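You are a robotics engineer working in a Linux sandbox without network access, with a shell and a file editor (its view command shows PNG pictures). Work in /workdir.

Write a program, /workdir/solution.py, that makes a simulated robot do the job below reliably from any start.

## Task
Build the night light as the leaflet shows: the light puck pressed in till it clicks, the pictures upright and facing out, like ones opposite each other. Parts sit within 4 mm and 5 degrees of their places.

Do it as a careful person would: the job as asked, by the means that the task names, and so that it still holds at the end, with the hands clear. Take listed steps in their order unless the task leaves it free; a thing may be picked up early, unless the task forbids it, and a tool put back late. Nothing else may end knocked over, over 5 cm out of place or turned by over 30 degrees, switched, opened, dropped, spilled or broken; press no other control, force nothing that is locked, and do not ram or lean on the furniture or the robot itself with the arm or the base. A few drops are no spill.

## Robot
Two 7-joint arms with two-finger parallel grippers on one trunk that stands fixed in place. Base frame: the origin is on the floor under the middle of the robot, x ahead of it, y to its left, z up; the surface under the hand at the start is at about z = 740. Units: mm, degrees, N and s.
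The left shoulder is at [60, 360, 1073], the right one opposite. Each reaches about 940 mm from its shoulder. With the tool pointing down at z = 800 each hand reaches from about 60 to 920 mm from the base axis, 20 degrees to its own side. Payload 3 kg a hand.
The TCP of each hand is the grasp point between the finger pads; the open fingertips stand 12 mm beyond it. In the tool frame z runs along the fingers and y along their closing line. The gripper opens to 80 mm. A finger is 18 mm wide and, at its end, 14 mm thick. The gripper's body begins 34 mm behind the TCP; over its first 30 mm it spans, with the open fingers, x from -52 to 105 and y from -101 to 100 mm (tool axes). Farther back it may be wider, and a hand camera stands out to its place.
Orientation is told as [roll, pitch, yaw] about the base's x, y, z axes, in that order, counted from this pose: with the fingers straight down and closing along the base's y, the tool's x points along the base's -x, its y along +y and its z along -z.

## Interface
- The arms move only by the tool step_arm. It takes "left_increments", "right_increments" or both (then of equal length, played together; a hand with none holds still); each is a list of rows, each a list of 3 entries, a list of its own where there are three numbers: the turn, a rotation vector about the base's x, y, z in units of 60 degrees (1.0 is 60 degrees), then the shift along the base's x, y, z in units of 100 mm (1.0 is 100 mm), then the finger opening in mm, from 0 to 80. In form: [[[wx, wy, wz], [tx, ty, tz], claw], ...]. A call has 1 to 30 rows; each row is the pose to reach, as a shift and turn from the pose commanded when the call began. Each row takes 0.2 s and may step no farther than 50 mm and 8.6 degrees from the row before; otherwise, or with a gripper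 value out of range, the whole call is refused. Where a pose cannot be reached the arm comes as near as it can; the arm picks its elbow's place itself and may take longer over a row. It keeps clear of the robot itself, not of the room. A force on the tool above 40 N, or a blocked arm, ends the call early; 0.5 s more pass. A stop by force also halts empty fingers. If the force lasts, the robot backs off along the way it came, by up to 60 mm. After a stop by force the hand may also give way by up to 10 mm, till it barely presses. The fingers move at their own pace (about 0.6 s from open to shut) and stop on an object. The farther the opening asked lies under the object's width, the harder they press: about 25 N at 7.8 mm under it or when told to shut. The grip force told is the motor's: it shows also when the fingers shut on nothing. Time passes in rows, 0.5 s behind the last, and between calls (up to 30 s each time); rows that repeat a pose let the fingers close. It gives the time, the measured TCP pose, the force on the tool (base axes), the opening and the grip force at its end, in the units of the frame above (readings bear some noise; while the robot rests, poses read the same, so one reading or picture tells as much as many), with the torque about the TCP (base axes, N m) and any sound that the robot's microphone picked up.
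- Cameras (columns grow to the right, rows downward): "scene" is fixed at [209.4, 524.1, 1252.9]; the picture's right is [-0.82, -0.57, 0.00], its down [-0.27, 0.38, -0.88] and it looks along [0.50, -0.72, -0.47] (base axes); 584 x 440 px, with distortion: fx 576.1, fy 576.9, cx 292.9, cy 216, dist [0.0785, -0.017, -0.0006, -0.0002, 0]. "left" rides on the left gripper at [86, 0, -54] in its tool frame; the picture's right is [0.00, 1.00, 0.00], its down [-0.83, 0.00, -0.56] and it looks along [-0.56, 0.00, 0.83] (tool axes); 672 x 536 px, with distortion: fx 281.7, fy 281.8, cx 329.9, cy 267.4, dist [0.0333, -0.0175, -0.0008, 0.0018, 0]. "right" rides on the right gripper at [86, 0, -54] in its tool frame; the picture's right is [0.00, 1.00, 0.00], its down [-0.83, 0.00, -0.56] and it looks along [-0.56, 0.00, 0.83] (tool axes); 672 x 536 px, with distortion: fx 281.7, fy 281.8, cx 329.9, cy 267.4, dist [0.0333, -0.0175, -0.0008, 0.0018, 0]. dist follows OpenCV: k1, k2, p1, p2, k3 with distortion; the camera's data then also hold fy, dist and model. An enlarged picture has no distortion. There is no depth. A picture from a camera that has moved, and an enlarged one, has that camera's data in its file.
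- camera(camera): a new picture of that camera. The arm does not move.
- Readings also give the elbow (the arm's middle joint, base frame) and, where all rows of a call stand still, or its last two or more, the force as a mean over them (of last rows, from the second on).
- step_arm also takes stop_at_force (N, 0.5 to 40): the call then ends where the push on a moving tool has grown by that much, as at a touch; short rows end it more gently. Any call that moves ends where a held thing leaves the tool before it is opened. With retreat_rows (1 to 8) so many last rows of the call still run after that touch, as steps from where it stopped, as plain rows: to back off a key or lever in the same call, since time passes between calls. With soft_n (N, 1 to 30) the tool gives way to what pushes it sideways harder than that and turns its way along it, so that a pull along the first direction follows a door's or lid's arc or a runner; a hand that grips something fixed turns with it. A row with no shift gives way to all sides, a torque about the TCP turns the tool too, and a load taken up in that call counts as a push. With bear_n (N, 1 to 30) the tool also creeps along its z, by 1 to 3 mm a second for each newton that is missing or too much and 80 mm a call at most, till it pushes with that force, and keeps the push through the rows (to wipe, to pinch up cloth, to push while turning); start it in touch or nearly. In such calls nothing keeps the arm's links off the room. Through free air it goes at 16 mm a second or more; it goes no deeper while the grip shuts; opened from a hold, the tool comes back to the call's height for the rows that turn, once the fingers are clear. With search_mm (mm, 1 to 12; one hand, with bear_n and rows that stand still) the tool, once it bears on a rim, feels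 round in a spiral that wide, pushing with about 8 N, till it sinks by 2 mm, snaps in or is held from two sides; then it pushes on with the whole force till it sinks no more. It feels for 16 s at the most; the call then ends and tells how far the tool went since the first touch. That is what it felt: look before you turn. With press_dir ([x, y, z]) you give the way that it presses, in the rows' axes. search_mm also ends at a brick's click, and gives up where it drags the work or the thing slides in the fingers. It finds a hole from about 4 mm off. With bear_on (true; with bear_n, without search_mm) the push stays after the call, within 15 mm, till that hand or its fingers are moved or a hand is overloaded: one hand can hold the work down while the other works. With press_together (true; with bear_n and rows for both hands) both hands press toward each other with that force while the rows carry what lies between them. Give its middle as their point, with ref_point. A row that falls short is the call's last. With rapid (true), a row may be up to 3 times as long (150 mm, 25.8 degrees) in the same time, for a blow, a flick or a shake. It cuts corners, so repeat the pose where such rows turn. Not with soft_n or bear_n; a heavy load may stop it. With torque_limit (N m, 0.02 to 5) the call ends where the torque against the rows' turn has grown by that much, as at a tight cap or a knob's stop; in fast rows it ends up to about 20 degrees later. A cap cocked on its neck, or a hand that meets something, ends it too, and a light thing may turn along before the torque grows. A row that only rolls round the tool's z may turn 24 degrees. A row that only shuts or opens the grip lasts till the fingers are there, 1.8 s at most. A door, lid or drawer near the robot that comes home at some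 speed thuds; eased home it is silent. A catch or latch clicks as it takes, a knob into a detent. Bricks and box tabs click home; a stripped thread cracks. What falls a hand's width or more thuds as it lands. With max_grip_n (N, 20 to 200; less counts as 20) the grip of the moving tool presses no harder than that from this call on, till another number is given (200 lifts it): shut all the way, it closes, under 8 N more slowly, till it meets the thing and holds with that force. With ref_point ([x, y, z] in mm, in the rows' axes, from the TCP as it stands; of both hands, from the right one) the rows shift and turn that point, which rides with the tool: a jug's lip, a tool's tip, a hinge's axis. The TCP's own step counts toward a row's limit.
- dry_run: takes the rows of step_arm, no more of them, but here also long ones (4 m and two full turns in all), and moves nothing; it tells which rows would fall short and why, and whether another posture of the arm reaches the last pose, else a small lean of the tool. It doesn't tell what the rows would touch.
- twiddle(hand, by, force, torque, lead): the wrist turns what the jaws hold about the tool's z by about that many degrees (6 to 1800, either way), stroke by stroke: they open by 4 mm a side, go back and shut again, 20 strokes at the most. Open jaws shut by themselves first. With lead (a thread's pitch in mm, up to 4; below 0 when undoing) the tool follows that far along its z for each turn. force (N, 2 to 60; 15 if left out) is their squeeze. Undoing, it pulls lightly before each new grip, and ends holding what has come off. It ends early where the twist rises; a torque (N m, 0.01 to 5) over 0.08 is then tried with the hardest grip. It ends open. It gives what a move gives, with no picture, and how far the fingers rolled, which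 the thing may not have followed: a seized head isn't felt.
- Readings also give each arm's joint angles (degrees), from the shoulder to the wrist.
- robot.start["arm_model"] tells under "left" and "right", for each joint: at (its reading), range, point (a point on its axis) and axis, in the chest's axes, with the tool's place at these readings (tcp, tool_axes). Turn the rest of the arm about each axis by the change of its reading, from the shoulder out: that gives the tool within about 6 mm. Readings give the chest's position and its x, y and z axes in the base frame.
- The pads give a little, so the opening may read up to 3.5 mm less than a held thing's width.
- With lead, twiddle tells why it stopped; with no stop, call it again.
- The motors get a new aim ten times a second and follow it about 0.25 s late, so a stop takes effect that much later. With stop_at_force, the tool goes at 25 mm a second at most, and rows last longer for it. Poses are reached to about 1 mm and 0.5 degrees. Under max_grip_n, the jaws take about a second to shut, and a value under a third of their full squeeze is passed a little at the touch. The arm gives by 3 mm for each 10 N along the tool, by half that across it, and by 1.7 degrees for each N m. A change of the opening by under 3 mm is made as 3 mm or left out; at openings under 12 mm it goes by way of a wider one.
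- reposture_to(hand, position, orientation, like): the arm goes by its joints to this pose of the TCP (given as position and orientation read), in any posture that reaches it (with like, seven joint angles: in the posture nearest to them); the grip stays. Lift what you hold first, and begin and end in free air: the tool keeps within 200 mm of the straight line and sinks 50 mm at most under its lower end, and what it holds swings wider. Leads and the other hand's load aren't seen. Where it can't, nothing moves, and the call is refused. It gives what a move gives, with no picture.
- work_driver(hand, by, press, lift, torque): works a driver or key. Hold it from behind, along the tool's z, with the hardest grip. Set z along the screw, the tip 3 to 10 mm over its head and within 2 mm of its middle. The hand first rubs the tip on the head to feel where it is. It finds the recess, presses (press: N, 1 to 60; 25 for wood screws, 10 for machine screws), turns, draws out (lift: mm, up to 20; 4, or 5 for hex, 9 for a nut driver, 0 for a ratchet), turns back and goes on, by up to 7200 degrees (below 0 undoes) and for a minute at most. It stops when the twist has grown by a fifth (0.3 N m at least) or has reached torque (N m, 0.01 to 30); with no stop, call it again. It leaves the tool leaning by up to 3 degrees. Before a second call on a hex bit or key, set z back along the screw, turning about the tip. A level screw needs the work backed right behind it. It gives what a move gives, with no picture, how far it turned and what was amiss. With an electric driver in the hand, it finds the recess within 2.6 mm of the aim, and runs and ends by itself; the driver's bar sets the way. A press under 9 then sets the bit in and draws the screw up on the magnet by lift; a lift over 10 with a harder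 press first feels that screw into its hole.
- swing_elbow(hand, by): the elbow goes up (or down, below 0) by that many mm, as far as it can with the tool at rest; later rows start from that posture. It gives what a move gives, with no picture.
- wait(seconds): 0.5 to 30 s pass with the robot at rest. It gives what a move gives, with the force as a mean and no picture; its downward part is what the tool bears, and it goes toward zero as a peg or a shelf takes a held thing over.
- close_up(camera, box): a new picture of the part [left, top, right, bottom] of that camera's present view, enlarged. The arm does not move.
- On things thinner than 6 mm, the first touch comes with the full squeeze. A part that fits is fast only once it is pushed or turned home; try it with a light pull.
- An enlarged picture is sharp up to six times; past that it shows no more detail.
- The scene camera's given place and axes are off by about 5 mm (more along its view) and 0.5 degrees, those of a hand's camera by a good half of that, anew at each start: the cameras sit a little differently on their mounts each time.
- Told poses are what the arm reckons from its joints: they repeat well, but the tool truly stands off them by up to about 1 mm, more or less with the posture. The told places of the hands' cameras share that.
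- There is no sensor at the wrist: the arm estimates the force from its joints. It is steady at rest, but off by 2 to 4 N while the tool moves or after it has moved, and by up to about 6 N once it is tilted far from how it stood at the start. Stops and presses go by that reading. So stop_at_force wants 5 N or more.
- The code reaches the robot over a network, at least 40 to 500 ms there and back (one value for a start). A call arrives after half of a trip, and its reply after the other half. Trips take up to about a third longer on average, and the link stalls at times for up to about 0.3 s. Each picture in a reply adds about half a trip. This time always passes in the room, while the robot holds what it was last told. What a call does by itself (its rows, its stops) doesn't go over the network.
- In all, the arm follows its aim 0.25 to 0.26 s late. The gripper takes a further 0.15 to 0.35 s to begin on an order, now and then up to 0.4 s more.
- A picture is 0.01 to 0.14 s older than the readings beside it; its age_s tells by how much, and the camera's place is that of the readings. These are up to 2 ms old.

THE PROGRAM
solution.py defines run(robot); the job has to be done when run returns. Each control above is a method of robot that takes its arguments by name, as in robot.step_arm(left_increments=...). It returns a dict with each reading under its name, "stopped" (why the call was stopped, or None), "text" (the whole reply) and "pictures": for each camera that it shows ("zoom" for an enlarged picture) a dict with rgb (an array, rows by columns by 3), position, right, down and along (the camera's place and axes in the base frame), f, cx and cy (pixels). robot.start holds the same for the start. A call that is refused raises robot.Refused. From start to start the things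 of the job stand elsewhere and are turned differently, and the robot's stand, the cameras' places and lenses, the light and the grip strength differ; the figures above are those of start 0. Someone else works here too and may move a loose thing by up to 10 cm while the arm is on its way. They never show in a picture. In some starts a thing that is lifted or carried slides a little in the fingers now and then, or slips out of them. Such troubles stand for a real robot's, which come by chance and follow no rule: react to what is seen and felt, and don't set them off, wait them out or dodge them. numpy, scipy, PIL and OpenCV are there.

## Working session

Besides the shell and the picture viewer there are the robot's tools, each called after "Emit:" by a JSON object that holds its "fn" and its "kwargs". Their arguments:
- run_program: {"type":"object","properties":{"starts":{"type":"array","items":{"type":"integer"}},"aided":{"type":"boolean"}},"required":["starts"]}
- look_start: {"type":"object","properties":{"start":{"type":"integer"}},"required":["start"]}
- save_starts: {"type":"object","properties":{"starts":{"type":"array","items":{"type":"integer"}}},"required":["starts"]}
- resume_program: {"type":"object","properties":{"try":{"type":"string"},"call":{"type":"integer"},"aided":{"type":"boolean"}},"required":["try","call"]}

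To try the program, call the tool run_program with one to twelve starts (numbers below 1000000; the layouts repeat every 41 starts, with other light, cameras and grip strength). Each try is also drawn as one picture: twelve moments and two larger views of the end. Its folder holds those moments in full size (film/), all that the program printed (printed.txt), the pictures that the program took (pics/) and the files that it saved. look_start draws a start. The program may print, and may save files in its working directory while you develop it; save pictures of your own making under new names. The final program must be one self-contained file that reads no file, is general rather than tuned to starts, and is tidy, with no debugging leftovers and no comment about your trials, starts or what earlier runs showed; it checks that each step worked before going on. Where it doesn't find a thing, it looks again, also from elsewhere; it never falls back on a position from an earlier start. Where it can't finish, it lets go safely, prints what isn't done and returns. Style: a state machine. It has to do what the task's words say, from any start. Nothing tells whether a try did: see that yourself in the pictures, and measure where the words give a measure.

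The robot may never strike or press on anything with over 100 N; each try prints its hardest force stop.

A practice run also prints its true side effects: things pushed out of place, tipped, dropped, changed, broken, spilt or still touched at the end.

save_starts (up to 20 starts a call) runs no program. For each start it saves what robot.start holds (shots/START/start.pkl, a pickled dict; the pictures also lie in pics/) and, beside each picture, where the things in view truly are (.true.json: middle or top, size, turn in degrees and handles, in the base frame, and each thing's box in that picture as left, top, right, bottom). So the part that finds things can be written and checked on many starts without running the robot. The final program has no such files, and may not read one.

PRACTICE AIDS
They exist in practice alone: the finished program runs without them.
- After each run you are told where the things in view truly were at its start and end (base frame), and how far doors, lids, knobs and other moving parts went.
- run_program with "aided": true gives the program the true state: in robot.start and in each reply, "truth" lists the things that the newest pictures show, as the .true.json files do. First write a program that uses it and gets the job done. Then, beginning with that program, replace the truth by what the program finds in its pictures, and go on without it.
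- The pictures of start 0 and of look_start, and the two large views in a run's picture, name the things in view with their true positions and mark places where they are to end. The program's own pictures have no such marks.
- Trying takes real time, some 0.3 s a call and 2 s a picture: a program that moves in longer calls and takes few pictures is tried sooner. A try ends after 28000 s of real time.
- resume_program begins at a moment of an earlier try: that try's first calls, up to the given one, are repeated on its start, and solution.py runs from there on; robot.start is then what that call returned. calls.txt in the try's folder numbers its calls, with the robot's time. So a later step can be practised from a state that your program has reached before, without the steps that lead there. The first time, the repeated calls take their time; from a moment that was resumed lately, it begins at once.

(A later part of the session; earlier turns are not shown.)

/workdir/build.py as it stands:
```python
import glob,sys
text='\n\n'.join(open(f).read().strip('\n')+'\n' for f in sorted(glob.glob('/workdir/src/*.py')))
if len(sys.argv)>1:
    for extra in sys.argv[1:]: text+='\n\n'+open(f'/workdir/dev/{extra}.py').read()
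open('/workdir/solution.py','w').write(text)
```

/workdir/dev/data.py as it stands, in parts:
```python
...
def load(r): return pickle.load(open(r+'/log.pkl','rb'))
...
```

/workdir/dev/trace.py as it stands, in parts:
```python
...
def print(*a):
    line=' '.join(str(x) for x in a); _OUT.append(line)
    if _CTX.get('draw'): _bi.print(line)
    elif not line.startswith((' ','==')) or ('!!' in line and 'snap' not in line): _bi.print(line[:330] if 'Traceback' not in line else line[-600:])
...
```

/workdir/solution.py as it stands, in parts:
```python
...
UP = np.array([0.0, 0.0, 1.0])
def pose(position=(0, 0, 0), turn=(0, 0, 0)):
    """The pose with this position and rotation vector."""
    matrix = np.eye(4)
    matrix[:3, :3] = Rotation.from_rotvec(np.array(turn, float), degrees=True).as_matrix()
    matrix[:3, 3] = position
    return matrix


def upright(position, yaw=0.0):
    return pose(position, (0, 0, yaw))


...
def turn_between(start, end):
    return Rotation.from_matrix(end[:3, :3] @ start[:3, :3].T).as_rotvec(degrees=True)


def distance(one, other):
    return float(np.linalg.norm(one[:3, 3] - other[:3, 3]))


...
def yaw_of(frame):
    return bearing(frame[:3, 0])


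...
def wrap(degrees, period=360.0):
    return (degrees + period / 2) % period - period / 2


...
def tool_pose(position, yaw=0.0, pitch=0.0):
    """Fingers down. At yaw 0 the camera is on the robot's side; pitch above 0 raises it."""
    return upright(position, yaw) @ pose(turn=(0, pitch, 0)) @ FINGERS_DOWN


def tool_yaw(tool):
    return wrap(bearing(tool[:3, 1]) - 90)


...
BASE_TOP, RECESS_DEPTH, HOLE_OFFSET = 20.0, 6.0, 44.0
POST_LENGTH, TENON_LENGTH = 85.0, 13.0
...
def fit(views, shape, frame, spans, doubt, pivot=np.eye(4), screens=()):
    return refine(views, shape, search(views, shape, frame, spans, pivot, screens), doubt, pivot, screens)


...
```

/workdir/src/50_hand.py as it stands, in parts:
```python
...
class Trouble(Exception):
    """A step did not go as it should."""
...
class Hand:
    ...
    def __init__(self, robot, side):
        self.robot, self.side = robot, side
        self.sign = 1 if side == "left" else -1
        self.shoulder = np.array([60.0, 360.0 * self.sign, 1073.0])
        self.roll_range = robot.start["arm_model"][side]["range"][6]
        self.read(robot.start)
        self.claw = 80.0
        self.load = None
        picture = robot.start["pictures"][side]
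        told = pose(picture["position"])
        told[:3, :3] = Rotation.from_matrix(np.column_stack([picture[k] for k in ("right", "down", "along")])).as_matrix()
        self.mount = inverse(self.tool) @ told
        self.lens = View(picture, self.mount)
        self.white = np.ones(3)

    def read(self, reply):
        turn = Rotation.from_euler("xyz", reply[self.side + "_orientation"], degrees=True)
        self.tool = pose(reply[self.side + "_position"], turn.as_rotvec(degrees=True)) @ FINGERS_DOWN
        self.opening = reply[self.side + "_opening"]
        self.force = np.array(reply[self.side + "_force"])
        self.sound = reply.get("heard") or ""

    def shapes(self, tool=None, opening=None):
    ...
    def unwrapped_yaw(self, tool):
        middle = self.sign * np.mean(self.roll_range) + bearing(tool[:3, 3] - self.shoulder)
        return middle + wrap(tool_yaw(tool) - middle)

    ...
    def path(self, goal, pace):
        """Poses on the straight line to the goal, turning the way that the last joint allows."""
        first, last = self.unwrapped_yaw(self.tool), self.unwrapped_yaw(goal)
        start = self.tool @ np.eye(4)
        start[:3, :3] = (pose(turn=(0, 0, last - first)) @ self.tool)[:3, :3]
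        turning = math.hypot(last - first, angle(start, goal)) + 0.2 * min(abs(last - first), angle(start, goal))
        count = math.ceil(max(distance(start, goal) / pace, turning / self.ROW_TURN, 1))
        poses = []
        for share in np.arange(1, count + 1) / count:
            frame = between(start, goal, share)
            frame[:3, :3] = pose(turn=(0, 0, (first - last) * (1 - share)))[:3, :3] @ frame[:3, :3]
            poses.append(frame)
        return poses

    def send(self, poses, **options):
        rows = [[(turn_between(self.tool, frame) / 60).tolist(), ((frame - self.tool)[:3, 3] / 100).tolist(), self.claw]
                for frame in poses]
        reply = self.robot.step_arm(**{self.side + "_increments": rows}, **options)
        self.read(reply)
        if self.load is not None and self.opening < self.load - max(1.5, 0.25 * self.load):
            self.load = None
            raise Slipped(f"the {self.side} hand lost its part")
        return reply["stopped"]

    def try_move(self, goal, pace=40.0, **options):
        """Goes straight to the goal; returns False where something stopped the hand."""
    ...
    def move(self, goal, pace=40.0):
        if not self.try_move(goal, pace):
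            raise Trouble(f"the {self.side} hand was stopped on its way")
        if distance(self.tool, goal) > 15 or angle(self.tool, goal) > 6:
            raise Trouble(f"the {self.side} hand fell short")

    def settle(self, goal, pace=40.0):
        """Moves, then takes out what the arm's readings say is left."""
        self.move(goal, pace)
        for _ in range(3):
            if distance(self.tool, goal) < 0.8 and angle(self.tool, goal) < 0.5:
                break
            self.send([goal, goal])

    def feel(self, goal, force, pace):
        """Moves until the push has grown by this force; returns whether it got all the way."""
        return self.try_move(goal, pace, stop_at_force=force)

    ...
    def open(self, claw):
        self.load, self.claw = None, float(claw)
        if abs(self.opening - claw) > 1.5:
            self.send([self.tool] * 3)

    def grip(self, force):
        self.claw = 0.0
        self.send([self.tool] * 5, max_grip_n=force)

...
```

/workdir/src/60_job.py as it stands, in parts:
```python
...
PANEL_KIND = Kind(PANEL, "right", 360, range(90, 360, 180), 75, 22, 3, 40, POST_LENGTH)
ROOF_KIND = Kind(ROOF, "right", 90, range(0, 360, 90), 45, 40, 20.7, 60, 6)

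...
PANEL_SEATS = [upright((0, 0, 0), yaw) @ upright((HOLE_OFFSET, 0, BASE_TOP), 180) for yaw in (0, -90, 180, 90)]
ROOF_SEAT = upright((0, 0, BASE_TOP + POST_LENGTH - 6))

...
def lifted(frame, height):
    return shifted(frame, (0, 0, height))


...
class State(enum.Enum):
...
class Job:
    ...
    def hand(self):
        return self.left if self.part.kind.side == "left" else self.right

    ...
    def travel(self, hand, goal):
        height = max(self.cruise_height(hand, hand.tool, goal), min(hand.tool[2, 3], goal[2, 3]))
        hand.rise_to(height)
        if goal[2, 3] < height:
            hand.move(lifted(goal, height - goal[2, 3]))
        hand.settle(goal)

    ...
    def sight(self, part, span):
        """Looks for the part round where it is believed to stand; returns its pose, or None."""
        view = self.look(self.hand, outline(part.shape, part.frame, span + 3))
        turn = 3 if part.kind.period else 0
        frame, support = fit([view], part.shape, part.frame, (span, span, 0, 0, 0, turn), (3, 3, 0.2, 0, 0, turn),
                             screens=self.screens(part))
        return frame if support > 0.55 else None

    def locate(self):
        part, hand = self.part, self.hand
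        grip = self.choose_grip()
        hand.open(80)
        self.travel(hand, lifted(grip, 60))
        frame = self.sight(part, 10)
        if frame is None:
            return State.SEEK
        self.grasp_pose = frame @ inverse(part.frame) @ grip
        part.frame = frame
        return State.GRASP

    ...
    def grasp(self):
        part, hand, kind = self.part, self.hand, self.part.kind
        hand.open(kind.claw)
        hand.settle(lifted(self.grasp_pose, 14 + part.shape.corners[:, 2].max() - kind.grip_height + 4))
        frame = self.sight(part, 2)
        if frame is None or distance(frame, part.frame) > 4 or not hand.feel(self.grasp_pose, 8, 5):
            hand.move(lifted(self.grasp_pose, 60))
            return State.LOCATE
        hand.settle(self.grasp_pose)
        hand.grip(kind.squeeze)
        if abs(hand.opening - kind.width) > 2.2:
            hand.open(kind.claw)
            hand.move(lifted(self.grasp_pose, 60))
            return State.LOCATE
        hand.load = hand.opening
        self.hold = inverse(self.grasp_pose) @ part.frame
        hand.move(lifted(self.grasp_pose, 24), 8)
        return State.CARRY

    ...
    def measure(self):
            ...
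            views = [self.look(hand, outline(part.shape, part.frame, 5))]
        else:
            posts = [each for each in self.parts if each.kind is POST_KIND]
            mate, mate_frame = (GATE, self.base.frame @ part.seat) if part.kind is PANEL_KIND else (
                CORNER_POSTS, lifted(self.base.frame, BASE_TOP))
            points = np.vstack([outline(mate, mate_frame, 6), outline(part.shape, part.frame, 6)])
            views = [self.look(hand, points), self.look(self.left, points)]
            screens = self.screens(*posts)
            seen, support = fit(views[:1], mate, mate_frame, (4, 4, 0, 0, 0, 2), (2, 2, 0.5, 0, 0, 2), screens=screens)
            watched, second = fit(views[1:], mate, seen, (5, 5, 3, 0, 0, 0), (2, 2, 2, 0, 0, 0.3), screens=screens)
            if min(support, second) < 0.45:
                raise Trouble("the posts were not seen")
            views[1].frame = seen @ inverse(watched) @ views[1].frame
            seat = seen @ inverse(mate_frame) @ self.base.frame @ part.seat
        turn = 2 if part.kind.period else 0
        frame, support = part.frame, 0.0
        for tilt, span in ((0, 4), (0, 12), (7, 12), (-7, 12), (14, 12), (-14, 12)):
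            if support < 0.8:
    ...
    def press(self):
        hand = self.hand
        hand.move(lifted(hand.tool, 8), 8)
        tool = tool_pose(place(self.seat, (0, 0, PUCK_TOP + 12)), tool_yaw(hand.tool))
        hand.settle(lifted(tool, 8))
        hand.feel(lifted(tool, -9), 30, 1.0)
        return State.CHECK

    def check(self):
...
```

View /workdir/pics/m1.jpg

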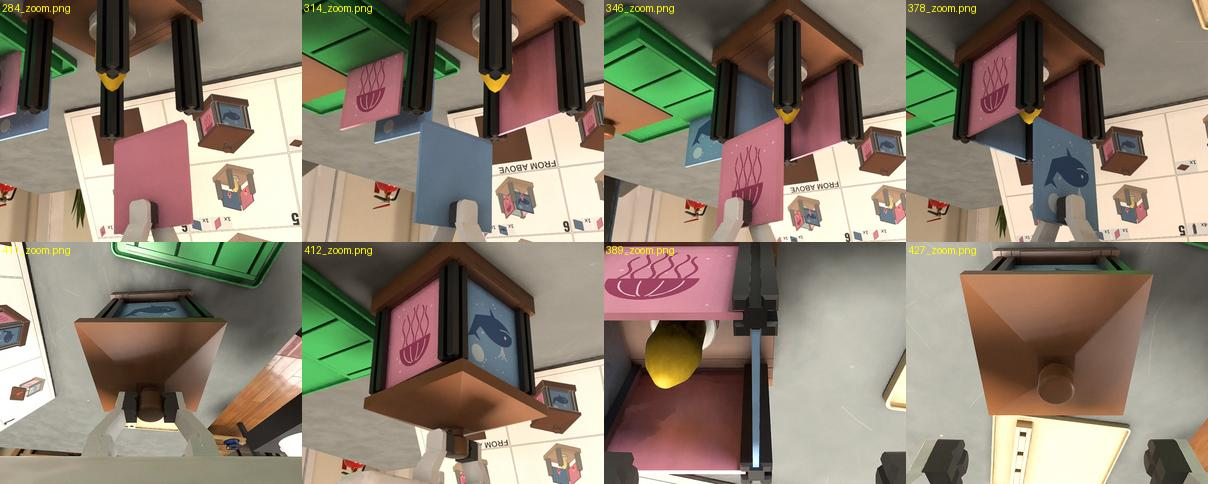

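```bash
cd /workdir && python3 - <<'E'
import re
p='src/50_hand.py';s=open(p).read()
s=s.replace('''        self.read(robot.start)
        self.claw = 80.0
''','''        self.sounds = ""
        self.read(robot.start)
        self.claw = 80.0
''')
s=s.replace('''        self.opening = reply[self.side + "_opening"]
''','''        self.aim = self.tool
        self.opening = reply[self.side + "_opening"]
''')
s=s.replace('''        self.sound = reply.get("heard") or ""
''','''        self.sounds += reply.get("heard") or ""
''')
s=s.replace('''        rows = [[(turn_between(self.tool, frame) / 60).tolist(), ((frame - self.tool)[:3, 3] / 100).tolist(), self.claw]
                for frame in poses]
        reply = self.robot.step_arm(**{self.side + "_increments": rows}, **options)
        self.read(reply)
''','''        rows = [[(turn_between(self.aim, frame) / 60).tolist(), ((frame - self.aim)[:3, 3] / 100).tolist(), self.claw]
                for frame in poses]
        reply = self.robot.step_arm(**{self.side + "_increments": rows}, **options)
        self.read(reply)
        if not reply["stopped"] and distance(self.tool, poses[-1]) > 2:
            self.aim = poses[-1]
''')
s=s.replace('''        first, last = self.unwrapped_yaw(self.tool), self.unwrapped_yaw(goal)
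        start = self.tool @ np.eye(4)
        start[:3, :3] = (pose(turn=(0, 0, last - first)) @ self.tool)[:3, :3]
''','''        first, last = self.unwrapped_yaw(self.aim), self.unwrapped_yaw(goal)
        start = self.aim.copy()
        start[:3, :3] = (pose(turn=(0, 0, last - first)) @ self.aim)[:3, :3]
''')
open(p,'w').write(s)
p='src/60_job.py';s=open(p).read()
s=s.replace('''        hand.settle(lifted(tool, 8))
        hand.feel(lifted(tool, -9), 30, 1.0)
        return State.CHECK
''','''        hand.settle(lifted(tool, 5))
        for depth in range(3, 40, 3):
            if "snap" in hand.sounds or not hand.try_move(lifted(tool, -depth), 1.5):
                break
        hand.move(lifted(tool, 5), 8)
        if "snap" not in hand.sounds:
            raise Trouble("the puck did not click")
        return State.CHECK
''')
s=s.replace('''            seen, support = fit(views[:1], mate, mate_frame, (4, 4, 0, 0, 0, 2), (2, 2, 0.5, 0, 0, 2), screens=screens)
''','''            seen, support = (mate_frame, 1.0) if part.kind is ROOF_KIND else fit(
                views[:1], mate, mate_frame, (4, 4, 0, 0, 0, 2), (2, 2, 0.5, 0, 0, 2), screens=screens)
''')
s=s.replace('''        self.travel(hand, lifted(grip, 60))
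        frame = self.sight(part, 10)
''','''        slant = wrap(yaw_of(part.frame) - tool_yaw(grip)) / 2 if part.kind is PANEL_KIND else 0
        self.travel(hand, tool_pose(grip[:3, 3] + 60 * UP, tool_yaw(grip) + slant) if slant else lifted(grip, 60))
        frame = self.sight(part, 10)
''')
s=s.replace("ROOF_SEAT = upright((0, 0, BASE_TOP + POST_LENGTH - 6))","ROOF_SEAT = upright((0, 0, BASE_TOP + POST_LENGTH - 7))").replace("45, 40, 20.7, 60, 6)","45, 40, 20.7, 60, 7)")
s=s.replace('''        hand.open(kind.claw)
        hand.settle(lifted(self.grasp_pose, 14 + part''','''        hand.open(kind.claw)
        hand.move(lifted(self.grasp_pose, 60))
        hand.settle(lifted(self.grasp_pose, 14 + part''')
open(p,'w').write(s)
E
python3 build.py trace && python3 -c "import ast;ast.parse(open('/workdir/solution.py').read())"
```

```text
(no output)
```

Emit:
{"fn": "run_program", "kwargs": {"starts": [9,10,11,12,13,14,15,16,17,18,19,42], "aided": true}}

```text
start 9: the program ran to its end; ended at 513 s after 396 calls; force stops 0; side effects: none; picture: runs/012_start9/film.png
truly, at the start (base frame, mm): lamp base middle [730.0, -82.0, 750.0], turned -144.0 degrees; yellow diffuser middle [707.0, 80.0, 772.0], turned 48.0 degrees; lamp post middle [773.0, 189.0, 794.0], turned -88.0 degrees; lamp post middle [774.0, 145.0, 794.0], turned -88.0 degrees; lamp post middle [775.0, 101.0, 794.0], turned -88.0 degrees; lamp post middle [777.0, 57.0, 794.0], turned -88.0 degrees; whale panel middle [808.0, -265.0, 785.0], turned -76.0 degrees; jellyfish panel middle [763.0, -276.0, 785.0], turned -76.0 degrees; jellyfish panel middle [674.0, -298.0, 785.0], turned -76.0 degrees; whale panel middle [718.0, -287.0, 785.0], turned -76.0 degrees;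 lamp roof middle [769.0, -396.0, 768.0], turned -76.0 degrees; light puck middle [682.0, 169.0, 761.0], turned -149.0 degrees; beige lamp tray middle [720.0, 121.0, 749.0], turned -88.0 degrees; green lamp tray middle [756.0, -345.0, 751.0], turned -76.0 degrees; night light leaflet middle [1026.0, -9.0, 873.0], turned -84.0 degrees
truly, at the end (base frame, mm): lamp base middle [651.0, -85.0, 750.0], turned -130.0 degrees; yellow diffuser middle [652.0, -85.0, 800.0], turned 22.0 degrees; lamp post middle [589.0, -90.0, 796.0], turned -131.0 degrees; lamp post middle [656.0, -147.0, 796.0], turned -41.0 degrees; lamp post middle [646.0, -23.0, 796.0], turned -41.0 degrees; lamp post middle [714.0, -80.0, 796.0], turned -41.0 degrees; whale panel middle [617.0, -57.0, 801.0], turned -130.0 degrees; jellyfish panel middle [623.0, -119.0, 801.0], turned -40.0 degrees; whale panel middle [685.0, -113.0, 801.0], turned 50.0 degrees; lamp roof middle [652.0, -86.0, 862.0], turned -130.0 degrees; light puck middle [651.0, -85.0, 771.0], turned 4.0 degrees
The night light is built.

start 10: the program ran to its end; ended at 557 s after 388 calls; force stops 0; side effects: none; picture: runs/012_start10/film.png
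truly, at the start (base frame, mm): lamp base middle [841.0, -80.0, 750.0], turned -70.0 degrees; yellow diffuser middle [675.0, 64.0, 772.0], turned 161.0 degrees; lamp post middle [766.0, 198.0, 794.0], turned -94.0 degrees; lamp post middle [763.0, 154.0, 794.0], turned -94.0 degrees; lamp post middle [760.0, 111.0, 794.0], turned -94.0 degrees; lamp post middle [757.0, 67.0, 794.0], turned -94.0 degrees; whale panel middle [803.0, -255.0, 785.0], turned -86.0 degrees; jellyfish panel middle [757.0, -258.0, 785.0], turned -86.0 degrees; jellyfish panel middle [665.0, -264.0, 785.0], turned -86.0 degrees; whale panel middle [711.0, -261.0, 785.0], turned -86.0 degrees; lamp roof middle [742.0, -377.0, 768.0], turned -86.0 degrees; light puck middle [670.0, 179.0, 761.0], turned -94.0 degrees; green lamp tray middle [739.0, -325.0, 751.0], turned -86.0 degrees; beige lamp tray middle [707.0, 137.0, 749.0], turned -94.0 degrees
truly, at the end (base frame, mm): lamp base middle [649.0, -62.0, 750.0], turned -72.0 degrees; yellow diffuser middle [650.0, -62.0, 800.0], turned 149.0 degrees; lamp post middle [594.0, -34.0, 796.0], turned -72.0 degrees; lamp post middle [621.0, -118.0, 796.0], turned 18.0 degrees; lamp post middle [677.0, -6.0, 796.0], turned 20.0 degrees; lamp post middle [705.0, -90.0, 796.0], turned 19.0 degrees; whale panel middle [635.0, -20.0, 801.0], turned -162.0 degrees; jellyfish panel middle [607.0, -75.0, 801.0], turned -71.0 degrees; jellyfish panel middle [691.0, -48.0, 801.0], turned 108.0 degrees; whale panel middle [664.0, -103.0, 801.0], turned 19.0 degrees; lamp roof middle [650.0, -62.0, 862.0], turned -162.0 degrees; light puck middle [649.0, -62.0, 771.0], turned -107.0 degrees
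The night light is built.

start 11: the program ran to its end; ended at 467 s after 387 calls; force stops 0; side effects: none; picture: runs/012_start11/film.png
truly, at the start (base frame, mm): lamp base middle [730.0, -28.0, 750.0], turned -164.0 degrees; yellow diffuser middle [676.0, 155.0, 772.0], turned -24.0 degrees; lamp post middle [786.0, 246.0, 794.0], turned -90.0 degrees; lamp post middle [786.0, 202.0, 794.0], turned -90.0 degrees; lamp post middle [786.0, 158.0, 794.0], turned -90.0 degrees; lamp post middle [786.0, 114.0, 794.0], turned -90.0 degrees; whale panel middle [803.0, -241.0, 785.0], turned -102.0 degrees; jellyfish panel middle [758.0, -232.0, 785.0], turned -102.0 degrees; jellyfish panel middle [668.0, -212.0, 785.0], turned -102.0 degrees; whale panel middle [713.0, -222.0, 785.0], turned -102.0 degrees; lamp roof middle [710.0, -342.0, 768.0], turned -102.0 degrees; light puck middle [691.0, 220.0, 761.0], turned -90.0 degrees; green lamp tray middle [722.0, -291.0, 751.0], turned -102.0 degrees; beige lamp tray middle [731.0, 180.0, 749.0], turned -90.0 degrees
truly, at the end (base frame, mm): lamp base middle [679.0, -9.0, 750.0], turned -163.0 degrees; yellow diffuser middle [679.0, -9.0, 800.0], turned -22.0 degrees; lamp post middle [624.0, 21.0, 796.0], turned -73.0 degrees; lamp post middle [650.0, -64.0, 796.0], turned 17.0 degrees; lamp post middle [708.0, 47.0, 796.0], turned 17.0 degrees; lamp post middle [734.0, -38.0, 796.0], turned 17.0 degrees; whale panel middle [666.0, 34.0, 801.0], turned -163.0 degrees; jellyfish panel middle [637.0, -21.0, 801.0], turned -73.0 degrees; jellyfish panel middle [721.0, 4.0, 801.0], turned 108.0 degrees; whale panel middle [692.0, -51.0, 801.0], turned 17.0 degrees; lamp roof middle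 [679.0, -8.0, 863.0], turned -163.0 degrees; light puck middle [679.0, -9.0, 771.0], turned -87.0 degrees
The night light is built.

start 12: the program ran to its end; ended at 469 s after 393 calls; force stops 0; side effects: none; picture: runs/012_start12/film.png
truly, at the start (base frame, mm): lamp base middle [680.0, -168.0, 750.0], turned 160.0 degrees; yellow diffuser middle [628.0, 40.0, 772.0], turned -19.0 degrees; lamp post middle [671.0, 146.0, 794.0], turned -83.0 degrees; lamp post middle [676.0, 103.0, 794.0], turned -83.0 degrees; lamp post middle [681.0, 59.0, 794.0], turned -83.0 degrees; lamp post middle [687.0, 15.0, 794.0], turned -83.0 degrees; whale panel middle [703.0, -330.0, 785.0], turned -89.0 degrees; jellyfish panel middle [657.0, -331.0, 785.0], turned -89.0 degrees; jellyfish panel middle [565.0, -332.0, 785.0], turned -89.0 degrees; whale panel middle [611.0, -331.0, 785.0], turned -89.0 degrees; lamp roof middle [636.0, -449.0, 768.0], turned -89.0 degrees; light puck middle [579.0, 109.0, 761.0], turned -83.0 degrees; green lamp tray middle [635.0, -397.0, 751.0], turned -89.0 degrees; beige lamp tray middle [624.0, 74.0, 749.0], turned -83.0 degrees
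truly, at the end (base frame, mm): lamp base middle [598.0, -132.0, 750.0], turned 161.0 degrees; yellow diffuser middle [598.0, -132.0, 800.0], turned -38.0 degrees; lamp post middle [571.0, -75.0, 796.0], turned -109.0 degrees; lamp post middle [542.0, -158.0, 796.0], turned -20.0 degrees; lamp post middle [654.0, -105.0, 796.0], turned -19.0 degrees; lamp post middle [625.0, -188.0, 796.0], turned -21.0 degrees; whale panel middle [613.0, -91.0, 801.0], turned 160.0 degrees; jellyfish panel middle [557.0, -116.0, 801.0], turned -109.0 degrees; jellyfish panel middle [640.0, -146.0, 801.0], turned 71.0 degrees; whale panel middle [583.0, -172.0, 801.0], turned -19.0 degrees; lamp roof middle [599.0, -131.0, 863.0], turned -110.0 degrees; light puck middle [598.0, -132.0, 771.0], turned -91.0 degrees; green lamp tray middle [634.0, -397.0, 751.0], turned -89.0 degrees
The night light is built.

start 13: the program ran to its end; ended at 578 s after 419 calls; force stops 1, the hardest at 40 N; side effects: none; picture: runs/012_start13/film.png
truly, at the start (base frame, mm): lamp base middle [724.0, -115.0, 750.0], turned 171.0 degrees; yellow diffuser middle [573.0, 98.0, 772.0], turned 16.0 degrees; lamp post middle [686.0, 196.0, 794.0], turned -90.0 degrees; lamp post middle [686.0, 152.0, 794.0], turned -90.0 degrees; lamp post middle [686.0, 108.0, 794.0], turned -90.0 degrees; lamp post middle [686.0, 64.0, 794.0], turned -90.0 degrees; whale panel middle [707.0, -306.0, 785.0], turned -106.0 degrees; jellyfish panel middle [663.0, -293.0, 785.0], turned -106.0 degrees; jellyfish panel middle [574.0, -267.0, 785.0], turned -106.0 degrees; whale panel middle [619.0, -280.0, 785.0], turned -106.0 degrees; lamp roof middle [608.0, -400.0, 768.0], turned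 -106.0 degrees; light puck middle [641.0, 120.0, 761.0], turned -174.0 degrees; beige lamp tray middle [631.0, 130.0, 749.0], turned -90.0 degrees; green lamp tray middle [622.0, -350.0, 751.0], turned -106.0 degrees; night light leaflet middle [958.0, -118.0, 873.0], turned -81.0 degrees
truly, at the end (base frame, mm): lamp base middle [645.0, -68.0, 750.0], turned -171.0 degrees; yellow diffuser middle [645.0, -68.0, 800.0], turned 9.0 degrees; lamp post middle [594.0, -31.0, 796.0], turned -82.0 degrees; lamp post middle [608.0, -118.0, 796.0], turned 9.0 degrees; lamp post middle [682.0, -18.0, 796.0], turned 8.0 degrees; lamp post middle [695.0, -104.0, 796.0], turned 7.0 degrees; whale panel middle [638.0, -24.0, 801.0], turned -172.0 degrees; jellyfish panel middle [601.0, -75.0, 801.0], turned -81.0 degrees; jellyfish panel middle [688.0, -61.0, 801.0], turned 99.0 degrees; whale panel middle [651.0, -111.0, 801.0], turned 9.0 degrees; lamp roof middle [644.0, -67.0, 862.0], turned -82.0 degrees; light puck middle [645.0, -68.0, 771.0], turned -180.0 degrees; green lamp tray middle [621.0, -349.0, 751.0], turned -106.0 degrees
  !![18] r [ 686.5 -110.1  765.3] [ 0.   0.1 81. ] F [0.6 0.4 1. ] o 49.8 0.0 {'stop_at_force': 8} stopped in row 4 (right hand): the force on the tool passed its limit at 40 N (the readings are from after the stop); the commanded pose is now the me  q [  8  49  15  95 -18  39 -48]
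The night light is built.

start 14: the program ran to its end; ended at 502 s after 385 calls; force stops 0; side effects: none; picture: runs/012_start14/film.png
truly, at the start (base frame, mm): lamp base middle [646.0, -35.0, 750.0], turned 127.0 degrees; yellow diffuser middle [589.0, 177.0, 772.0], turned 172.0 degrees; lamp post middle [679.0, 246.0, 794.0], turned -96.0 degrees; lamp post middle [675.0, 202.0, 794.0], turned -96.0 degrees; lamp post middle [671.0, 158.0, 794.0], turned -96.0 degrees; lamp post middle [666.0, 115.0, 794.0], turned -96.0 degrees; whale panel middle [711.0, -222.0, 785.0], turned -88.0 degrees; jellyfish panel middle [665.0, -224.0, 785.0], turned -88.0 degrees; jellyfish panel middle [573.0, -227.0, 785.0], turned -88.0 degrees; whale panel middle [619.0, -225.0, 785.0], turned -88.0 degrees; lamp roof middle [647.0, -342.0, 768.0], turned -88.0 degrees; light puck middle [582.0, 230.0, 761.0], turned -96.0 degrees; green lamp tray middle [645.0, -290.0, 751.0], turned -88.0 degrees; beige lamp tray middle [618.0, 186.0, 749.0], turned -96.0 degrees
truly, at the end (base frame, mm): lamp base middle [647.0, -36.0, 750.0], turned 126.0 degrees; yellow diffuser middle [647.0, -36.0, 800.0], turned 163.0 degrees; lamp post middle [586.0, -27.0, 796.0], turned -144.0 degrees; lamp post middle [638.0, -98.0, 796.0], turned -53.0 degrees; lamp post middle [656.0, 25.0, 796.0], turned -53.0 degrees; lamp post middle [709.0, -45.0, 796.0], turned -54.0 degrees; whale panel middle [621.0, -1.0, 801.0], turned -144.0 degrees; jellyfish panel middle [612.0, -63.0, 801.0], turned -53.0 degrees; jellyfish panel middle [682.0, -11.0, 801.0], turned 127.0 degrees; whale panel middle [672.0, -71.0, 801.0], turned 36.0 degrees; lamp roof middle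 [647.0, -36.0, 862.0], turned -143.0 degrees; light puck middle [647.0, -36.0, 771.0], turned -104.0 degrees; green lamp tray middle [644.0, -290.0, 751.0], turned -88.0 degrees; beige lamp tray middle [618.0, 186.0, 749.0], turned -96.0 degrees
The night light is built.

start 15: the program ran to its end; ended at 513 s after 414 calls; force stops 0; side effects: none; picture: runs/012_start15/film.png
truly, at the start (base frame, mm): lamp base middle [726.0, -31.0, 750.0], turned 142.0 degrees; yellow diffuser middle [612.0, 159.0, 772.0], turned -143.0 degrees; lamp post middle [686.0, 246.0, 794.0], turned -90.0 degrees; lamp post middle [686.0, 202.0, 794.0], turned -90.0 degrees; lamp post middle [686.0, 158.0, 794.0], turned -90.0 degrees; lamp post middle [686.0, 114.0, 794.0], turned -90.0 degrees; whale panel middle [702.0, -231.0, 785.0], turned -107.0 degrees; jellyfish panel middle [658.0, -217.0, 785.0], turned -107.0 degrees; jellyfish panel middle [570.0, -190.0, 785.0], turned -107.0 degrees; whale panel middle [614.0, -204.0, 785.0], turned -107.0 degrees; lamp roof middle [602.0, -323.0, 768.0], turned -107.0 degrees; light puck middle [591.0, 220.0, 761.0], turned -90.0 degrees; green lamp tray middle [617.0, -273.0, 751.0], turned -107.0 degrees; beige lamp tray middle [631.0, 180.0, 749.0], turned -90.0 degrees
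truly, at the end (base frame, mm): lamp base middle [675.0, -34.0, 750.0], turned 131.0 degrees; yellow diffuser middle [675.0, -34.0, 800.0], turned -147.0 degrees; lamp post middle [679.0, 29.0, 796.0], turned -139.0 degrees; lamp post middle [613.0, -29.0, 796.0], turned -48.0 degrees; lamp post middle [737.0, -38.0, 796.0], turned -50.0 degrees; lamp post middle [670.0, -96.0, 796.0], turned -49.0 degrees; whale panel middle [709.0, -5.0, 801.0], turned 131.0 degrees; jellyfish panel middle [646.0, 0.0, 801.0], turned -139.0 degrees; jellyfish panel middle [703.0, -67.0, 801.0], turned 41.0 degrees; whale panel middle [641.0, -63.0, 801.0], turned -49.0 degrees; lamp roof middle [675.0, -35.0, 862.0], turned -139.0 degrees; light puck middle [675.0, -34.0, 771.0], turned -94.0 degrees; green lamp tray middle [616.0, -274.0, 751.0], turned -107.0 degrees; beige lamp tray middle [631.0, 180.0, 749.0], turned -90.0 degrees
The night light is built.

start 16: the program ran to its end; ended at 527 s after 373 calls; force stops 0; side effects: none; picture: runs/012_start16/film.png
truly, at the start (base frame, mm): lamp base middle [683.0, -32.0, 750.0], turned -146.0 degrees; yellow diffuser middle [614.0, 158.0, 772.0], turned -109.0 degrees; lamp post middle [736.0, 246.0, 794.0], turned -90.0 degrees; lamp post middle [736.0, 202.0, 794.0], turned -90.0 degrees; lamp post middle [736.0, 158.0, 794.0], turned -90.0 degrees; lamp post middle [736.0, 114.0, 794.0], turned -90.0 degrees; whale panel middle [759.0, -253.0, 785.0], turned -93.0 degrees; jellyfish panel middle [713.0, -251.0, 785.0], turned -93.0 degrees; jellyfish panel middle [621.0, -247.0, 785.0], turned -93.0 degrees; whale panel middle [667.0, -249.0, 785.0], turned -93.0 degrees; lamp roof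 middle [685.0, -368.0, 768.0], turned -93.0 degrees; light puck middle [693.0, 109.0, 761.0], turned 171.0 degrees; green lamp tray middle [687.0, -316.0, 751.0], turned -93.0 degrees; beige lamp tray middle [681.0, 180.0, 749.0], turned -90.0 degrees
truly, at the end (base frame, mm): lamp base middle [684.0, -33.0, 750.0], turned -146.0 degrees; yellow diffuser middle [684.0, -34.0, 800.0], turned -120.0 degrees; lamp post middle [623.0, -22.0, 796.0], turned -146.0 degrees; lamp post middle [673.0, -95.0, 796.0], turned -56.0 degrees; lamp post middle [696.0, 28.0, 796.0], turned -56.0 degrees; lamp post middle [746.0, -45.0, 796.0], turned -56.0 degrees; whale panel middle [660.0, 3.0, 801.0], turned -146.0 degrees; jellyfish panel middle [648.0, -57.0, 801.0], turned -56.0 degrees; jellyfish panel middle [721.0, -9.0, 801.0], turned 124.0 degrees; whale panel middle [709.0, -70.0, 801.0], turned 35.0 degrees; lamp roof middle [685.0, -34.0, 863.0], turned -146.0 degrees; light puck middle [684.0, -33.0, 771.0], turned -34.0 degrees; green lamp tray middle [687.0, -316.0, 751.0], turned -93.0 degrees
The night light is built.

start 17: the program ran to its end; ended at 436 s after 386 calls; force stops 0; side effects: none; picture: runs/012_start17/film.png
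truly, at the start (base frame, mm): lamp base middle [628.0, 9.0, 750.0], turned -135.0 degrees; yellow diffuser middle [574.0, 209.0, 772.0], turned 10.0 degrees; lamp post middle [686.0, 296.0, 794.0], turned -90.0 degrees; lamp post middle [686.0, 252.0, 794.0], turned -90.0 degrees; lamp post middle [686.0, 208.0, 794.0], turned -90.0 degrees; lamp post middle [686.0, 164.0, 794.0], turned -90.0 degrees; whale panel middle [704.0, -163.0, 785.0], turned -78.0 degrees; jellyfish panel middle [659.0, -172.0, 785.0], turned -78.0 degrees; jellyfish panel middle [569.0, -191.0, 785.0], turned -78.0 degrees; whale panel middle [614.0, -182.0, 785.0], turned -78.0 degrees; lamp roof middle [661.0, -292.0, 768.0], turned -78.0 degrees; light puck middle [591.0, 270.0, 761.0], turned -90.0 degrees; green lamp tray middle [650.0, -242.0, 751.0], turned -78.0 degrees; beige lamp tray middle [631.0, 230.0, 749.0], turned -90.0 degrees; night light leaflet middle [931.0, 37.0, 873.0], turned -78.0 degrees
truly, at the end (base frame, mm): lamp base middle [630.0, 8.0, 750.0], turned -135.0 degrees; yellow diffuser middle [630.0, 8.0, 800.0], turned 10.0 degrees; lamp post middle [630.0, 70.0, 796.0], turned -134.0 degrees; lamp post middle [568.0, 7.0, 796.0], turned -44.0 degrees; lamp post middle [693.0, 8.0, 796.0], turned -45.0 degrees; lamp post middle [631.0, -55.0, 796.0], turned -45.0 degrees; whale panel middle [662.0, 38.0, 801.0], turned 135.0 degrees; jellyfish panel middle [599.0, 39.0, 801.0], turned -135.0 degrees; jellyfish panel middle [662.0, -24.0, 801.0], turned 45.0 degrees; whale panel middle [600.0, -24.0, 801.0], turned -45.0 degrees; lamp roof middle [630.0, 7.0, 862.0], turned -135.0 degrees; light puck middle [630.0, 8.0, 771.0], turned -88.0 degrees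; beige lamp tray middle [631.0, 230.0, 749.0], turned -90.0 degrees; green lamp tray middle [650.0, -242.0, 751.0], turned -78.0 degrees
The night light is built.

start 18: the program ran to its end; ended at 584 s after 415 calls; force stops 0; side effects: none; picture: runs/012_start18/film.png
truly, at the start (base frame, mm): lamp base middle [702.0, -125.0, 750.0], turned -88.0 degrees; yellow diffuser middle [582.0, 27.0, 772.0], turned -7.0 degrees; lamp post middle [676.0, 146.0, 794.0], turned -103.0 degrees; lamp post middle [666.0, 103.0, 794.0], turned -103.0 degrees; lamp post middle [656.0, 60.0, 794.0], turned -103.0 degrees; lamp post middle [646.0, 17.0, 794.0], turned -103.0 degrees; whale panel middle [713.0, -322.0, 785.0], turned -78.0 degrees; jellyfish panel middle [668.0, -331.0, 785.0], turned -78.0 degrees; jellyfish panel middle [578.0, -350.0, 785.0], turned -78.0 degrees; whale panel middle [623.0, -340.0, 785.0], turned -78.0 degrees; lamp roof middle [670.0, -451.0, 768.0], turned -78.0 degrees; light puck middle [568.0, 123.0, 761.0], turned 6.0 degrees; beige lamp tray middle [608.0, 94.0, 749.0], turned -103.0 degrees; green lamp tray middle [659.0, -400.0, 751.0], turned -78.0 degrees
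truly, at the end (base frame, mm): lamp base middle [623.0, -98.0, 750.0], turned -89.0 degrees; yellow diffuser middle [623.0, -98.0, 800.0], turned -66.0 degrees; lamp post middle [579.0, -55.0, 796.0], turned -90.0 degrees; lamp post middle [580.0, -143.0, 796.0], turned 0.0 degrees; lamp post middle [667.0, -53.0, 796.0], turned 0.0 degrees; lamp post middle [668.0, -141.0, 796.0], turned -1.0 degrees; whale panel middle [623.0, -54.0, 801.0], turned -179.0 degrees; jellyfish panel middle [579.0, -98.0, 801.0], turned -89.0 degrees; whale panel middle [624.0, -142.0, 801.0], turned 0.0 degrees; lamp roof middle [623.0, -98.0, 862.0], turned -90.0 degrees; light puck middle [623.0, -98.0, 771.0], turned -22.0 degrees; green lamp tray middle [659.0, -401.0, 751.0], turned -78.0 degrees
The night light is built.

start 19: the program ran to its end; ended at 500 s after 387 calls; force stops 0; side effects: none; picture: runs/012_start19/film.png
truly, at the start (base frame, mm): lamp base middle [706.0, -153.0, 750.0], turned -85.0 degrees; yellow diffuser middle [596.0, 26.0, 772.0], turned -83.0 degrees; lamp post middle [676.0, 143.0, 794.0], turned -83.0 degrees; lamp post middle [682.0, 100.0, 794.0], turned -83.0 degrees; lamp post middle [688.0, 56.0, 794.0], turned -83.0 degrees; lamp post middle [693.0, 12.0, 794.0], turned -83.0 degrees; whale panel middle [704.0, -342.0, 785.0], turned -96.0 degrees; jellyfish panel middle [658.0, -338.0, 785.0], turned -96.0 degrees; jellyfish panel middle [567.0, -328.0, 785.0], turned -96.0 degrees; whale panel middle [612.0, -333.0, 785.0], turned -96.0 degrees; lamp roof middle [623.0, -453.0, 768.0], turned -96.0 degrees; light puck middle [585.0, 106.0, 761.0], turned -83.0 degrees; beige lamp tray middle [630.0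, 71.0, 749.0], turned -83.0 degrees; night light leaflet middle [943.0, -83.0, 873.0], turned -96.0 degrees
truly, at the end (base frame, mm): lamp base middle [606.0, -115.0, 750.0], turned -87.0 degrees; yellow diffuser middle [607.0, -115.0, 800.0], turned -95.0 degrees; lamp post middle [560.0, -73.0, 796.0], turned -87.0 degrees; lamp post middle [565.0, -161.0, 796.0], turned 3.0 degrees; lamp post middle [648.0, -69.0, 796.0], turned 2.0 degrees; lamp post middle [653.0, -157.0, 796.0], turned 3.0 degrees; whale panel middle [604.0, -72.0, 801.0], turned -177.0 degrees; jellyfish panel middle [563.0, -117.0, 801.0], turned -87.0 degrees; jellyfish panel middle [651.0, -113.0, 801.0], turned 93.0 degrees; whale panel middle [609.0, -159.0, 801.0], turned 3.0 degrees; lamp roof middle [594.0, -447.0, 768.0], turned -95.0 degrees; light puck middle [606.0, -115.0, 771.0], turned -95.0 degrees; green lamp tray middle [628.0, -401.0, 751.0], turned -95.0 degrees
the roof was not found
Not done: roof

start 42: the program ran to its end; ended at 651 s after 409 calls; force stops 0; side effects: none; picture: runs/012_start42/film.png
truly, at the start (base frame, mm): lamp base middle [741.0, -25.0, 750.0], turned -140.0 degrees; yellow diffuser middle [678.0, 180.0, 772.0], turned 11.0 degrees; lamp post middle [780.0, 293.0, 794.0], turned -93.0 degrees; lamp post middle [778.0, 249.0, 794.0], turned -93.0 degrees; lamp post middle [776.0, 206.0, 794.0], turned -93.0 degrees; lamp post middle [774.0, 162.0, 794.0], turned -93.0 degrees; whale panel middle [826.0, -207.0, 785.0], turned -97.0 degrees; jellyfish panel middle [780.0, -201.0, 785.0], turned -97.0 degrees; jellyfish panel middle [689.0, -190.0, 785.0], turned -97.0 degrees; whale panel middle [735.0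, -196.0, 785.0], turned -97.0 degrees; lamp roof middle [743.0, -316.0, 768.0], turned -97.0 degrees; light puck middle [684.0, 272.0, 761.0], turned -93.0 degrees; beige lamp tray middle [722.0, 230.0, 749.0], turned -93.0 degrees
truly, at the end (base frame, mm): lamp base middle [691.0, -7.0, 750.0], turned -139.0 degrees; yellow diffuser middle [691.0, -7.0, 800.0], turned 7.0 degrees; lamp post middle [629.0, -2.0, 796.0], turned -140.0 degrees; lamp post middle [686.0, -68.0, 796.0], turned -49.0 degrees; lamp post middle [695.0, 55.0, 796.0], turned -49.0 degrees; lamp post middle [753.0, -11.0, 796.0], turned -49.0 degrees; whale panel middle [663.0, 27.0, 801.0], turned -139.0 degrees; jellyfish panel middle [657.0, -35.0, 801.0], turned -49.0 degrees; jellyfish panel middle [724.0, 22.0, 801.0], turned 131.0 degrees; whale panel middle [719.0, -40.0, 801.0], turned 40.0 degrees; lamp roof middle [690.0, -7.0, 862.0], turned -139.0 degrees; light puck middle [691.0, -7.0, 771.0], turned -97.0 degrees
The night light is built.
```

```bash
cd /workdir && python3 dev/judge.py runs/012_start* | grep -v 'leaflet\|spool\|coil\|hub' | cut -c1-200 | head -60
```

```text
## 012_start10 OK (12 seen) ['57:snap'] calls 388 t 557.2 
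      [23] lamp base [649, -60, 750] yaw -71 tilt 0
## 012_start11 OK (12 seen) ['57:snap'] calls 387 t 467.1 
      [22] lamp base [679, -8, 750] yaw -163 tilt 0
## 012_start12 OK (13 seen) ['60:snap'] calls 393 t 468.9 
      [21] lamp base [597, -129, 750] yaw 161 tilt 0
## 012_start13 OK (13 seen) ['74:snap'] calls 419 t 578.2 {'make_room': 3}
      [33] lamp base [645, -66, 750] yaw -171 tilt 0
## 012_start14 OK (14 seen) ['41:snap'] calls 385 t 501.7 
      [9] blue parts tray [784, 450, 573] yaw 90 tilt 0
      [166] black thumb nut [874, 450, 575] yaw 90 tilt 0
## 012_start15 OK (14 seen) ['73:snap'] calls 414 t 512.6 {'grasp': 12, 'locate': 13, 'seek': 1}
      [20] lamp base [675, -33, 750] yaw 131 tilt 0
      [35] light puck [621, 225, 761] yaw -90 tilt 0
## 012_start16 OK (13 seen) ['44:snap'] calls 373 t 526.7 
## 012_start17 OK (14 seen) ['47:snap'] calls 386 t 436.2 
## 012_start18 OK (13 seen) ['67:snap'] calls 415 t 583.4 
      [23] lamp base [622, -96, 750] yaw -89 tilt 0
## 012_start19 BAD [('lamp roof', [330.9, -29.4], 744.0, -8, 0)] (13 seen) ['61:snap'] calls 387 t 499.4 {'seek': 1}
      [20] lamp base [604, -115, 750] yaw -87 tilt 0
      [312] lamp roof [594, -446, 768] yaw -95 tilt 0
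## 012_start42 OK (12 seen) ['59:snap'] calls 409 t 650.7 
      [18] lamp base [689, -5, 750] yaw -139 tilt 0
      [61] lamp base [690, -6, 750] yaw -139 tilt 0
      [171] lamp base [691, -7, 750] yaw -139 tilt 0
## 012_start9 OK (12 seen) ['61:snap'] calls 396 t 513.2 {'locate': 12, 'seek': 1}
      [18] lamp base [648, -82, 750] yaw -131 tilt 0
      [23] light puck [726, 126, 761] yaw -152 tilt 0
```

```bash
cd /workdir && sed -n 1,30p runs/012_start13/trace.txt | cut -c1-150; echo; sed -n '/== locate roof/,$p' runs/012_start19/trace.txt | cut -c1-150 | head -12; for d in runs/012_start*; do grep snap $d/trace.txt | grep -o 'F \[[^]]*\]' | tr '\n' ' '; done
```

```text
== survey  [0] cpu 0
    [1] l [ 659.4  130.3 1070.2] [ 0.1 15.   0.1] F [ 0.  -2.   0.1] o 80.2 0.0    q [14 27  7 80  2 88 20]
    [2] r [ 660.  -230.5 1069.4] [ 0.  15.2 -0.1] F [ 0.3 -0.2 -0.5] o 80.2 0.2    q [ 6 21  6 88  1 86 12]
    fit[3] pads at [ 6.99 -3.52 -5.61] yaw -0.5 lean [ 0.33 -0.  ] moved [ 6.99 -3.52 -5.61] [ 0.33  0.   -0.48] support 0.73
    fit[4] pads at [-2.39 -1.94  5.44] yaw -0.1 lean [0.05 0.  ] moved [-2.39 -1.94  5.44] [ 0.05  0.   -0.08] support 0.74
== make_room  [6] cpu 7
    [7] l [ 420.8  400.2 1059.2] [-0.1  0.   0.1] F [-0.4 -1.1 -0.3] o 80.2 0.0    q [  0 -33  -6 152  -4  60  -3]
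    [8] l [ 419.8  399.5 1060.7] [0.1 0.1 0.1] F [-0.9  0.2 -1.1] o 80.2 0.1    q [  0 -33  -6 152  -4  61  -3]
    [9] l [ 419.5  399.6 1059.5] [ 0.1  0.1 -0.4] F [-1.  -0.1 -0.9] o 80.2 0.0    q [  0 -33  -6 152  -4  61  -4]
    [10] l [ 420.2  400.1 1060.2] [ 0.  -0.4  0.1] F [-1.1 -0.5 -0.8] o 80.2 0.0    q [  0 -33  -6 152  -4  60  -3]
    [11] r [ 660.  -230.2 1070.1] [ 0.  15.1 -0.1] F [ 0.  -0.1  0.3] o 50.2 0.0    q [ 6 21  6 88  1 86 12]
    [12] r [ 683.1 -111.5  875.2] [ 0.   0.1 81.2] F [ 0.6 -0.5  0.2] o 50.2 0.1    q [  6  36  18  98 -15  48 -50]
    [13] r [ 684.  -111.6  848.1] [-0.1  0.1 81.1] F [1.2 0.  0.9] o 50.2 0.1    q [  6  39  18  98 -16  45 -50]
    [14] r [ 682.8 -112.4  846.5] [ 0.  -0.4 81. ] F [1.4 0.  0.1] o 50.2 0.0    q [  6  39  18  99 -16  44 -50]
    [15] r [ 683.9 -111.2  847.5] [ 0.   0.1 81. ] F [ 1.1  0.  -0.3] o 50.2 0.0    q [  6  39  18  98 -16  45 -50]
    fit[16] BASE at [ 723.06 -115.21  738.89] yaw -8.9 lean [-0.  0.] moved [ 3.06  2.29 -1.11] [-0.    0.    0.08] support 0.98
    [17] r [ 686.5 -109.5  782. ] [-0.1  0.1 81. ] F [0.9 0.5 0. ] o 50.2 0.1    q [  8  47  16  96 -18  40 -49]
  !![18] r [ 686.5 -110.1  765.3] [ 0.   0.1 81. ] F [0.6 0.4 1. ] o 49.8 0.0 {'stop_at_force': 8} stopped in row 4 (right hand): the force on the too
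    [19] r [ 686.1 -110.3  845.9] [-0.1  0.1 81. ] F [-0.1 -0.3 -0.3] o 50.2 0.0    q [  6  40  18  98 -16  45 -50]
    fit[20] BASE at [ 723.12 -115.3   739.08] yaw -8.9 lean [-0.  0.] moved [ 0.06 -0.1   0.18] [-0.   -0.    0.03] support 0.98
== make_room  [20] cpu 9
    [21] r [ 686.1 -110.4  872.6] [ 0.   0.1 81. ] F [ 0.2 -0.1 -0.4] o 50.2 0.2    q [  6  37  18  98 -15  48 -50]
    [22] r [ 687.3 -109.4  872.8] [ 0.   0.1 81. ] F [ 0.2 -0.1  0.1] o 50.2 0.1    q [  6  37  18  97 -15  48 -50]
    [23] r [ 686.1 -109.7  847.1] [ 0.   0.1 81.1] F [-0.1 -0.1  1. ] o 50.2 0.0    q [  6  40  18  97 -16  46 -50]
    fit[24] BASE at [ 723.18 -114.91  738.99] yaw -8.8 lean [-0.  0.] moved [ 0.06  0.39 -0.09] [-0.    0.    0.06] support 0.99
    [25] r [ 686.9 -109.4  780.7] [ 0.   0.1 81. ] F [-0.1 -1.   0.5] o 50.2 0.0    q [  8  47  16  95 -18  40 -49]
    [26] r [ 686.9 -109.3  782. ] [ 0.  -0.4 81.5] F [ 0.2 -0.6  0.4] o 50.2 0.1    q [  7  47  16  96 -18  40 -49]
    [27] r [ 686.2 -108.5  781.5] [ 0.   0.1 81. ] F [ 0.4 -0.2  0. ] o 50.2 0.1    q [  8  47  16  96 -18  40 -48]
    [28] r [ 686.2 -109.5  781.3] [ 0.   0.1 81. ] F [ 0.2 -0.2  0. ] o 50.2 0.1    q [  8  47  16  96 -18  40 -49]
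    [29] r [ 687.  -109.1  766.3] [ 0.   0.1 81.5] F [0.1 0.1 1. ] o 50.2 0.0 {'stop_at_force': 8}   q [  8  49  15  95 -18  39 -49]

== locate roof [374] cpu 20
    [375] r [ 619.7 -450.   875. ] [ 0.4 -0.4 83. ] F [-0.6  1.2  1.3] o 79.9 0.0    q [-31  22  22 123 -12  38 -84]
    [376] r [ 620.7 -449.9  848.7] [-0.4  0.3 82.7] F [-1.9 -0.6  0.7] o 79.9 0.1    q [-30  25  20 124 -15  34 -81]
    [377] r [ 619.6 -450.5  849.6] [-0.1 -0.2 83.2] F [-1.6  0.2  0. ] o 79.9 0.0    q [-30  24  21 124 -15  34 -82]
    [378] r [ 620.2 -449.4  848.5] [ 0.3  0.1 82.7] F [-1.4 -0.8  1.1] o 79.9 0.1    q [-30  25  20 123 -15  35 -81]
    [379] r [ 619.6 -449.9  848.9] [-0.1 -0.2 83.2] F [-0.9 -0.3  1.5] o 79.9 0.2    q [-30  25  21 124 -15  34 -82]
    fit[380] ROOF at [ 630.8  -448.4   744.41] yaw -4.9 lean [0. 0.] moved [10.8   1.6   0.41] [0.   0.   2.07] support 0.30
== seek roof [380] cpu 21
    [381] r [ 619.2 -450.2  876.2] [-0.1 -0.2 83.2] F [-0.1 -0.2  0.9] o 79.9 0.1    q [-31  21  22 124 -13  37 -84]
    [382] r [ 650.3 -450.  1020.1] [ 0.  15.3 -0.1] F [ 0.2  0.3 -0.5] o 79.9 0.0    q [-18  20  11  96  -6  79  -5]
the roof was not found
== finish roof [383] cpu 21
F [-3.5  5.5 21.9] F [-6.2  0.4 18.1] F [-2.   3.9 21.9] F [-4.9  2.8 20.9] F [-5.2  4.8 23.2] F [-5.3  5.7 20.7] F [-4.9  2.6 21.7] F [-6.5  3.7 22.5] F [-3.3  3.3 14.7] F [-5.5  2.9 24. ] F [-4.   1.8 20.9] F [-3.7  3.9 23.6] 
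```

```bash
cd /workdir && cat > dev/slides.py <<'E'
"""slides.py RUN...: how far held things moved in the fingers (from the truth)."""
import sys,pickle,numpy as np
from scipy.spatial.transform import Rotation as R
for d in sys.argv[1:]:
    st,log=pickle.load(open(d+'/log.pkl','rb')); out=[]
    for s in('left','right'):
        ref=None
        for i,(n,k,r) in enumerate(log):
            if s+'_position' not in r: continue
            if r[s+'_grasp_force']<5: ref=None; continue
            if n!='step_arm' or not r.get('truth') or 'stop_at_force' in k: continue
            p=np.array(r[s+'_position']);rot=R.from_euler('xyz',r[s+'_orientation'],degrees=True)
            c=[x for x in r['truth'] if 'tray' not in x['name'] and (ref is None or x['name']==ref[0])]
            if not c: continue
            x=min(c,key=lambda x:np.linalg.norm(x['centre']-p-(rot.apply(ref[1]) if ref else np.array([0,0,-20]))))
            o=rot.inv().apply(x['centre']-p)
            if ref and np.linalg.norm(o-ref[1])>2.6: out.append(f"[{i+1}]{x['name'][:9]} {(o-ref[1]).round().astype(int).tolist()} t{x['tilt']}"); ref=None
            if ref is None: ref=(x['name'],o)
    print(d[5:],out[:6])
E
python3 dev/slides.py runs/011_start* runs/012_start* | cut -c1-240
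```

```text
011_start0 []
011_start1 []
011_start2 []
011_start3 []
011_start4 ['[370]lamp roof [1, -1, -2] t0']
011_start5 []
011_start7 []
011_start8 []
012_start10 []
012_start11 []
012_start12 ['[256]jellyfish [-2, -2, 1] t0']
012_start13 []
012_start14 []
012_start15 []
012_start16 []
012_start17 []
012_start18 ['[362]whale pan [2, -2, -1] t0']
012_start19 []
012_start42 []
012_start9 ['[289]whale pan [-2, -1, 0] t0']
```

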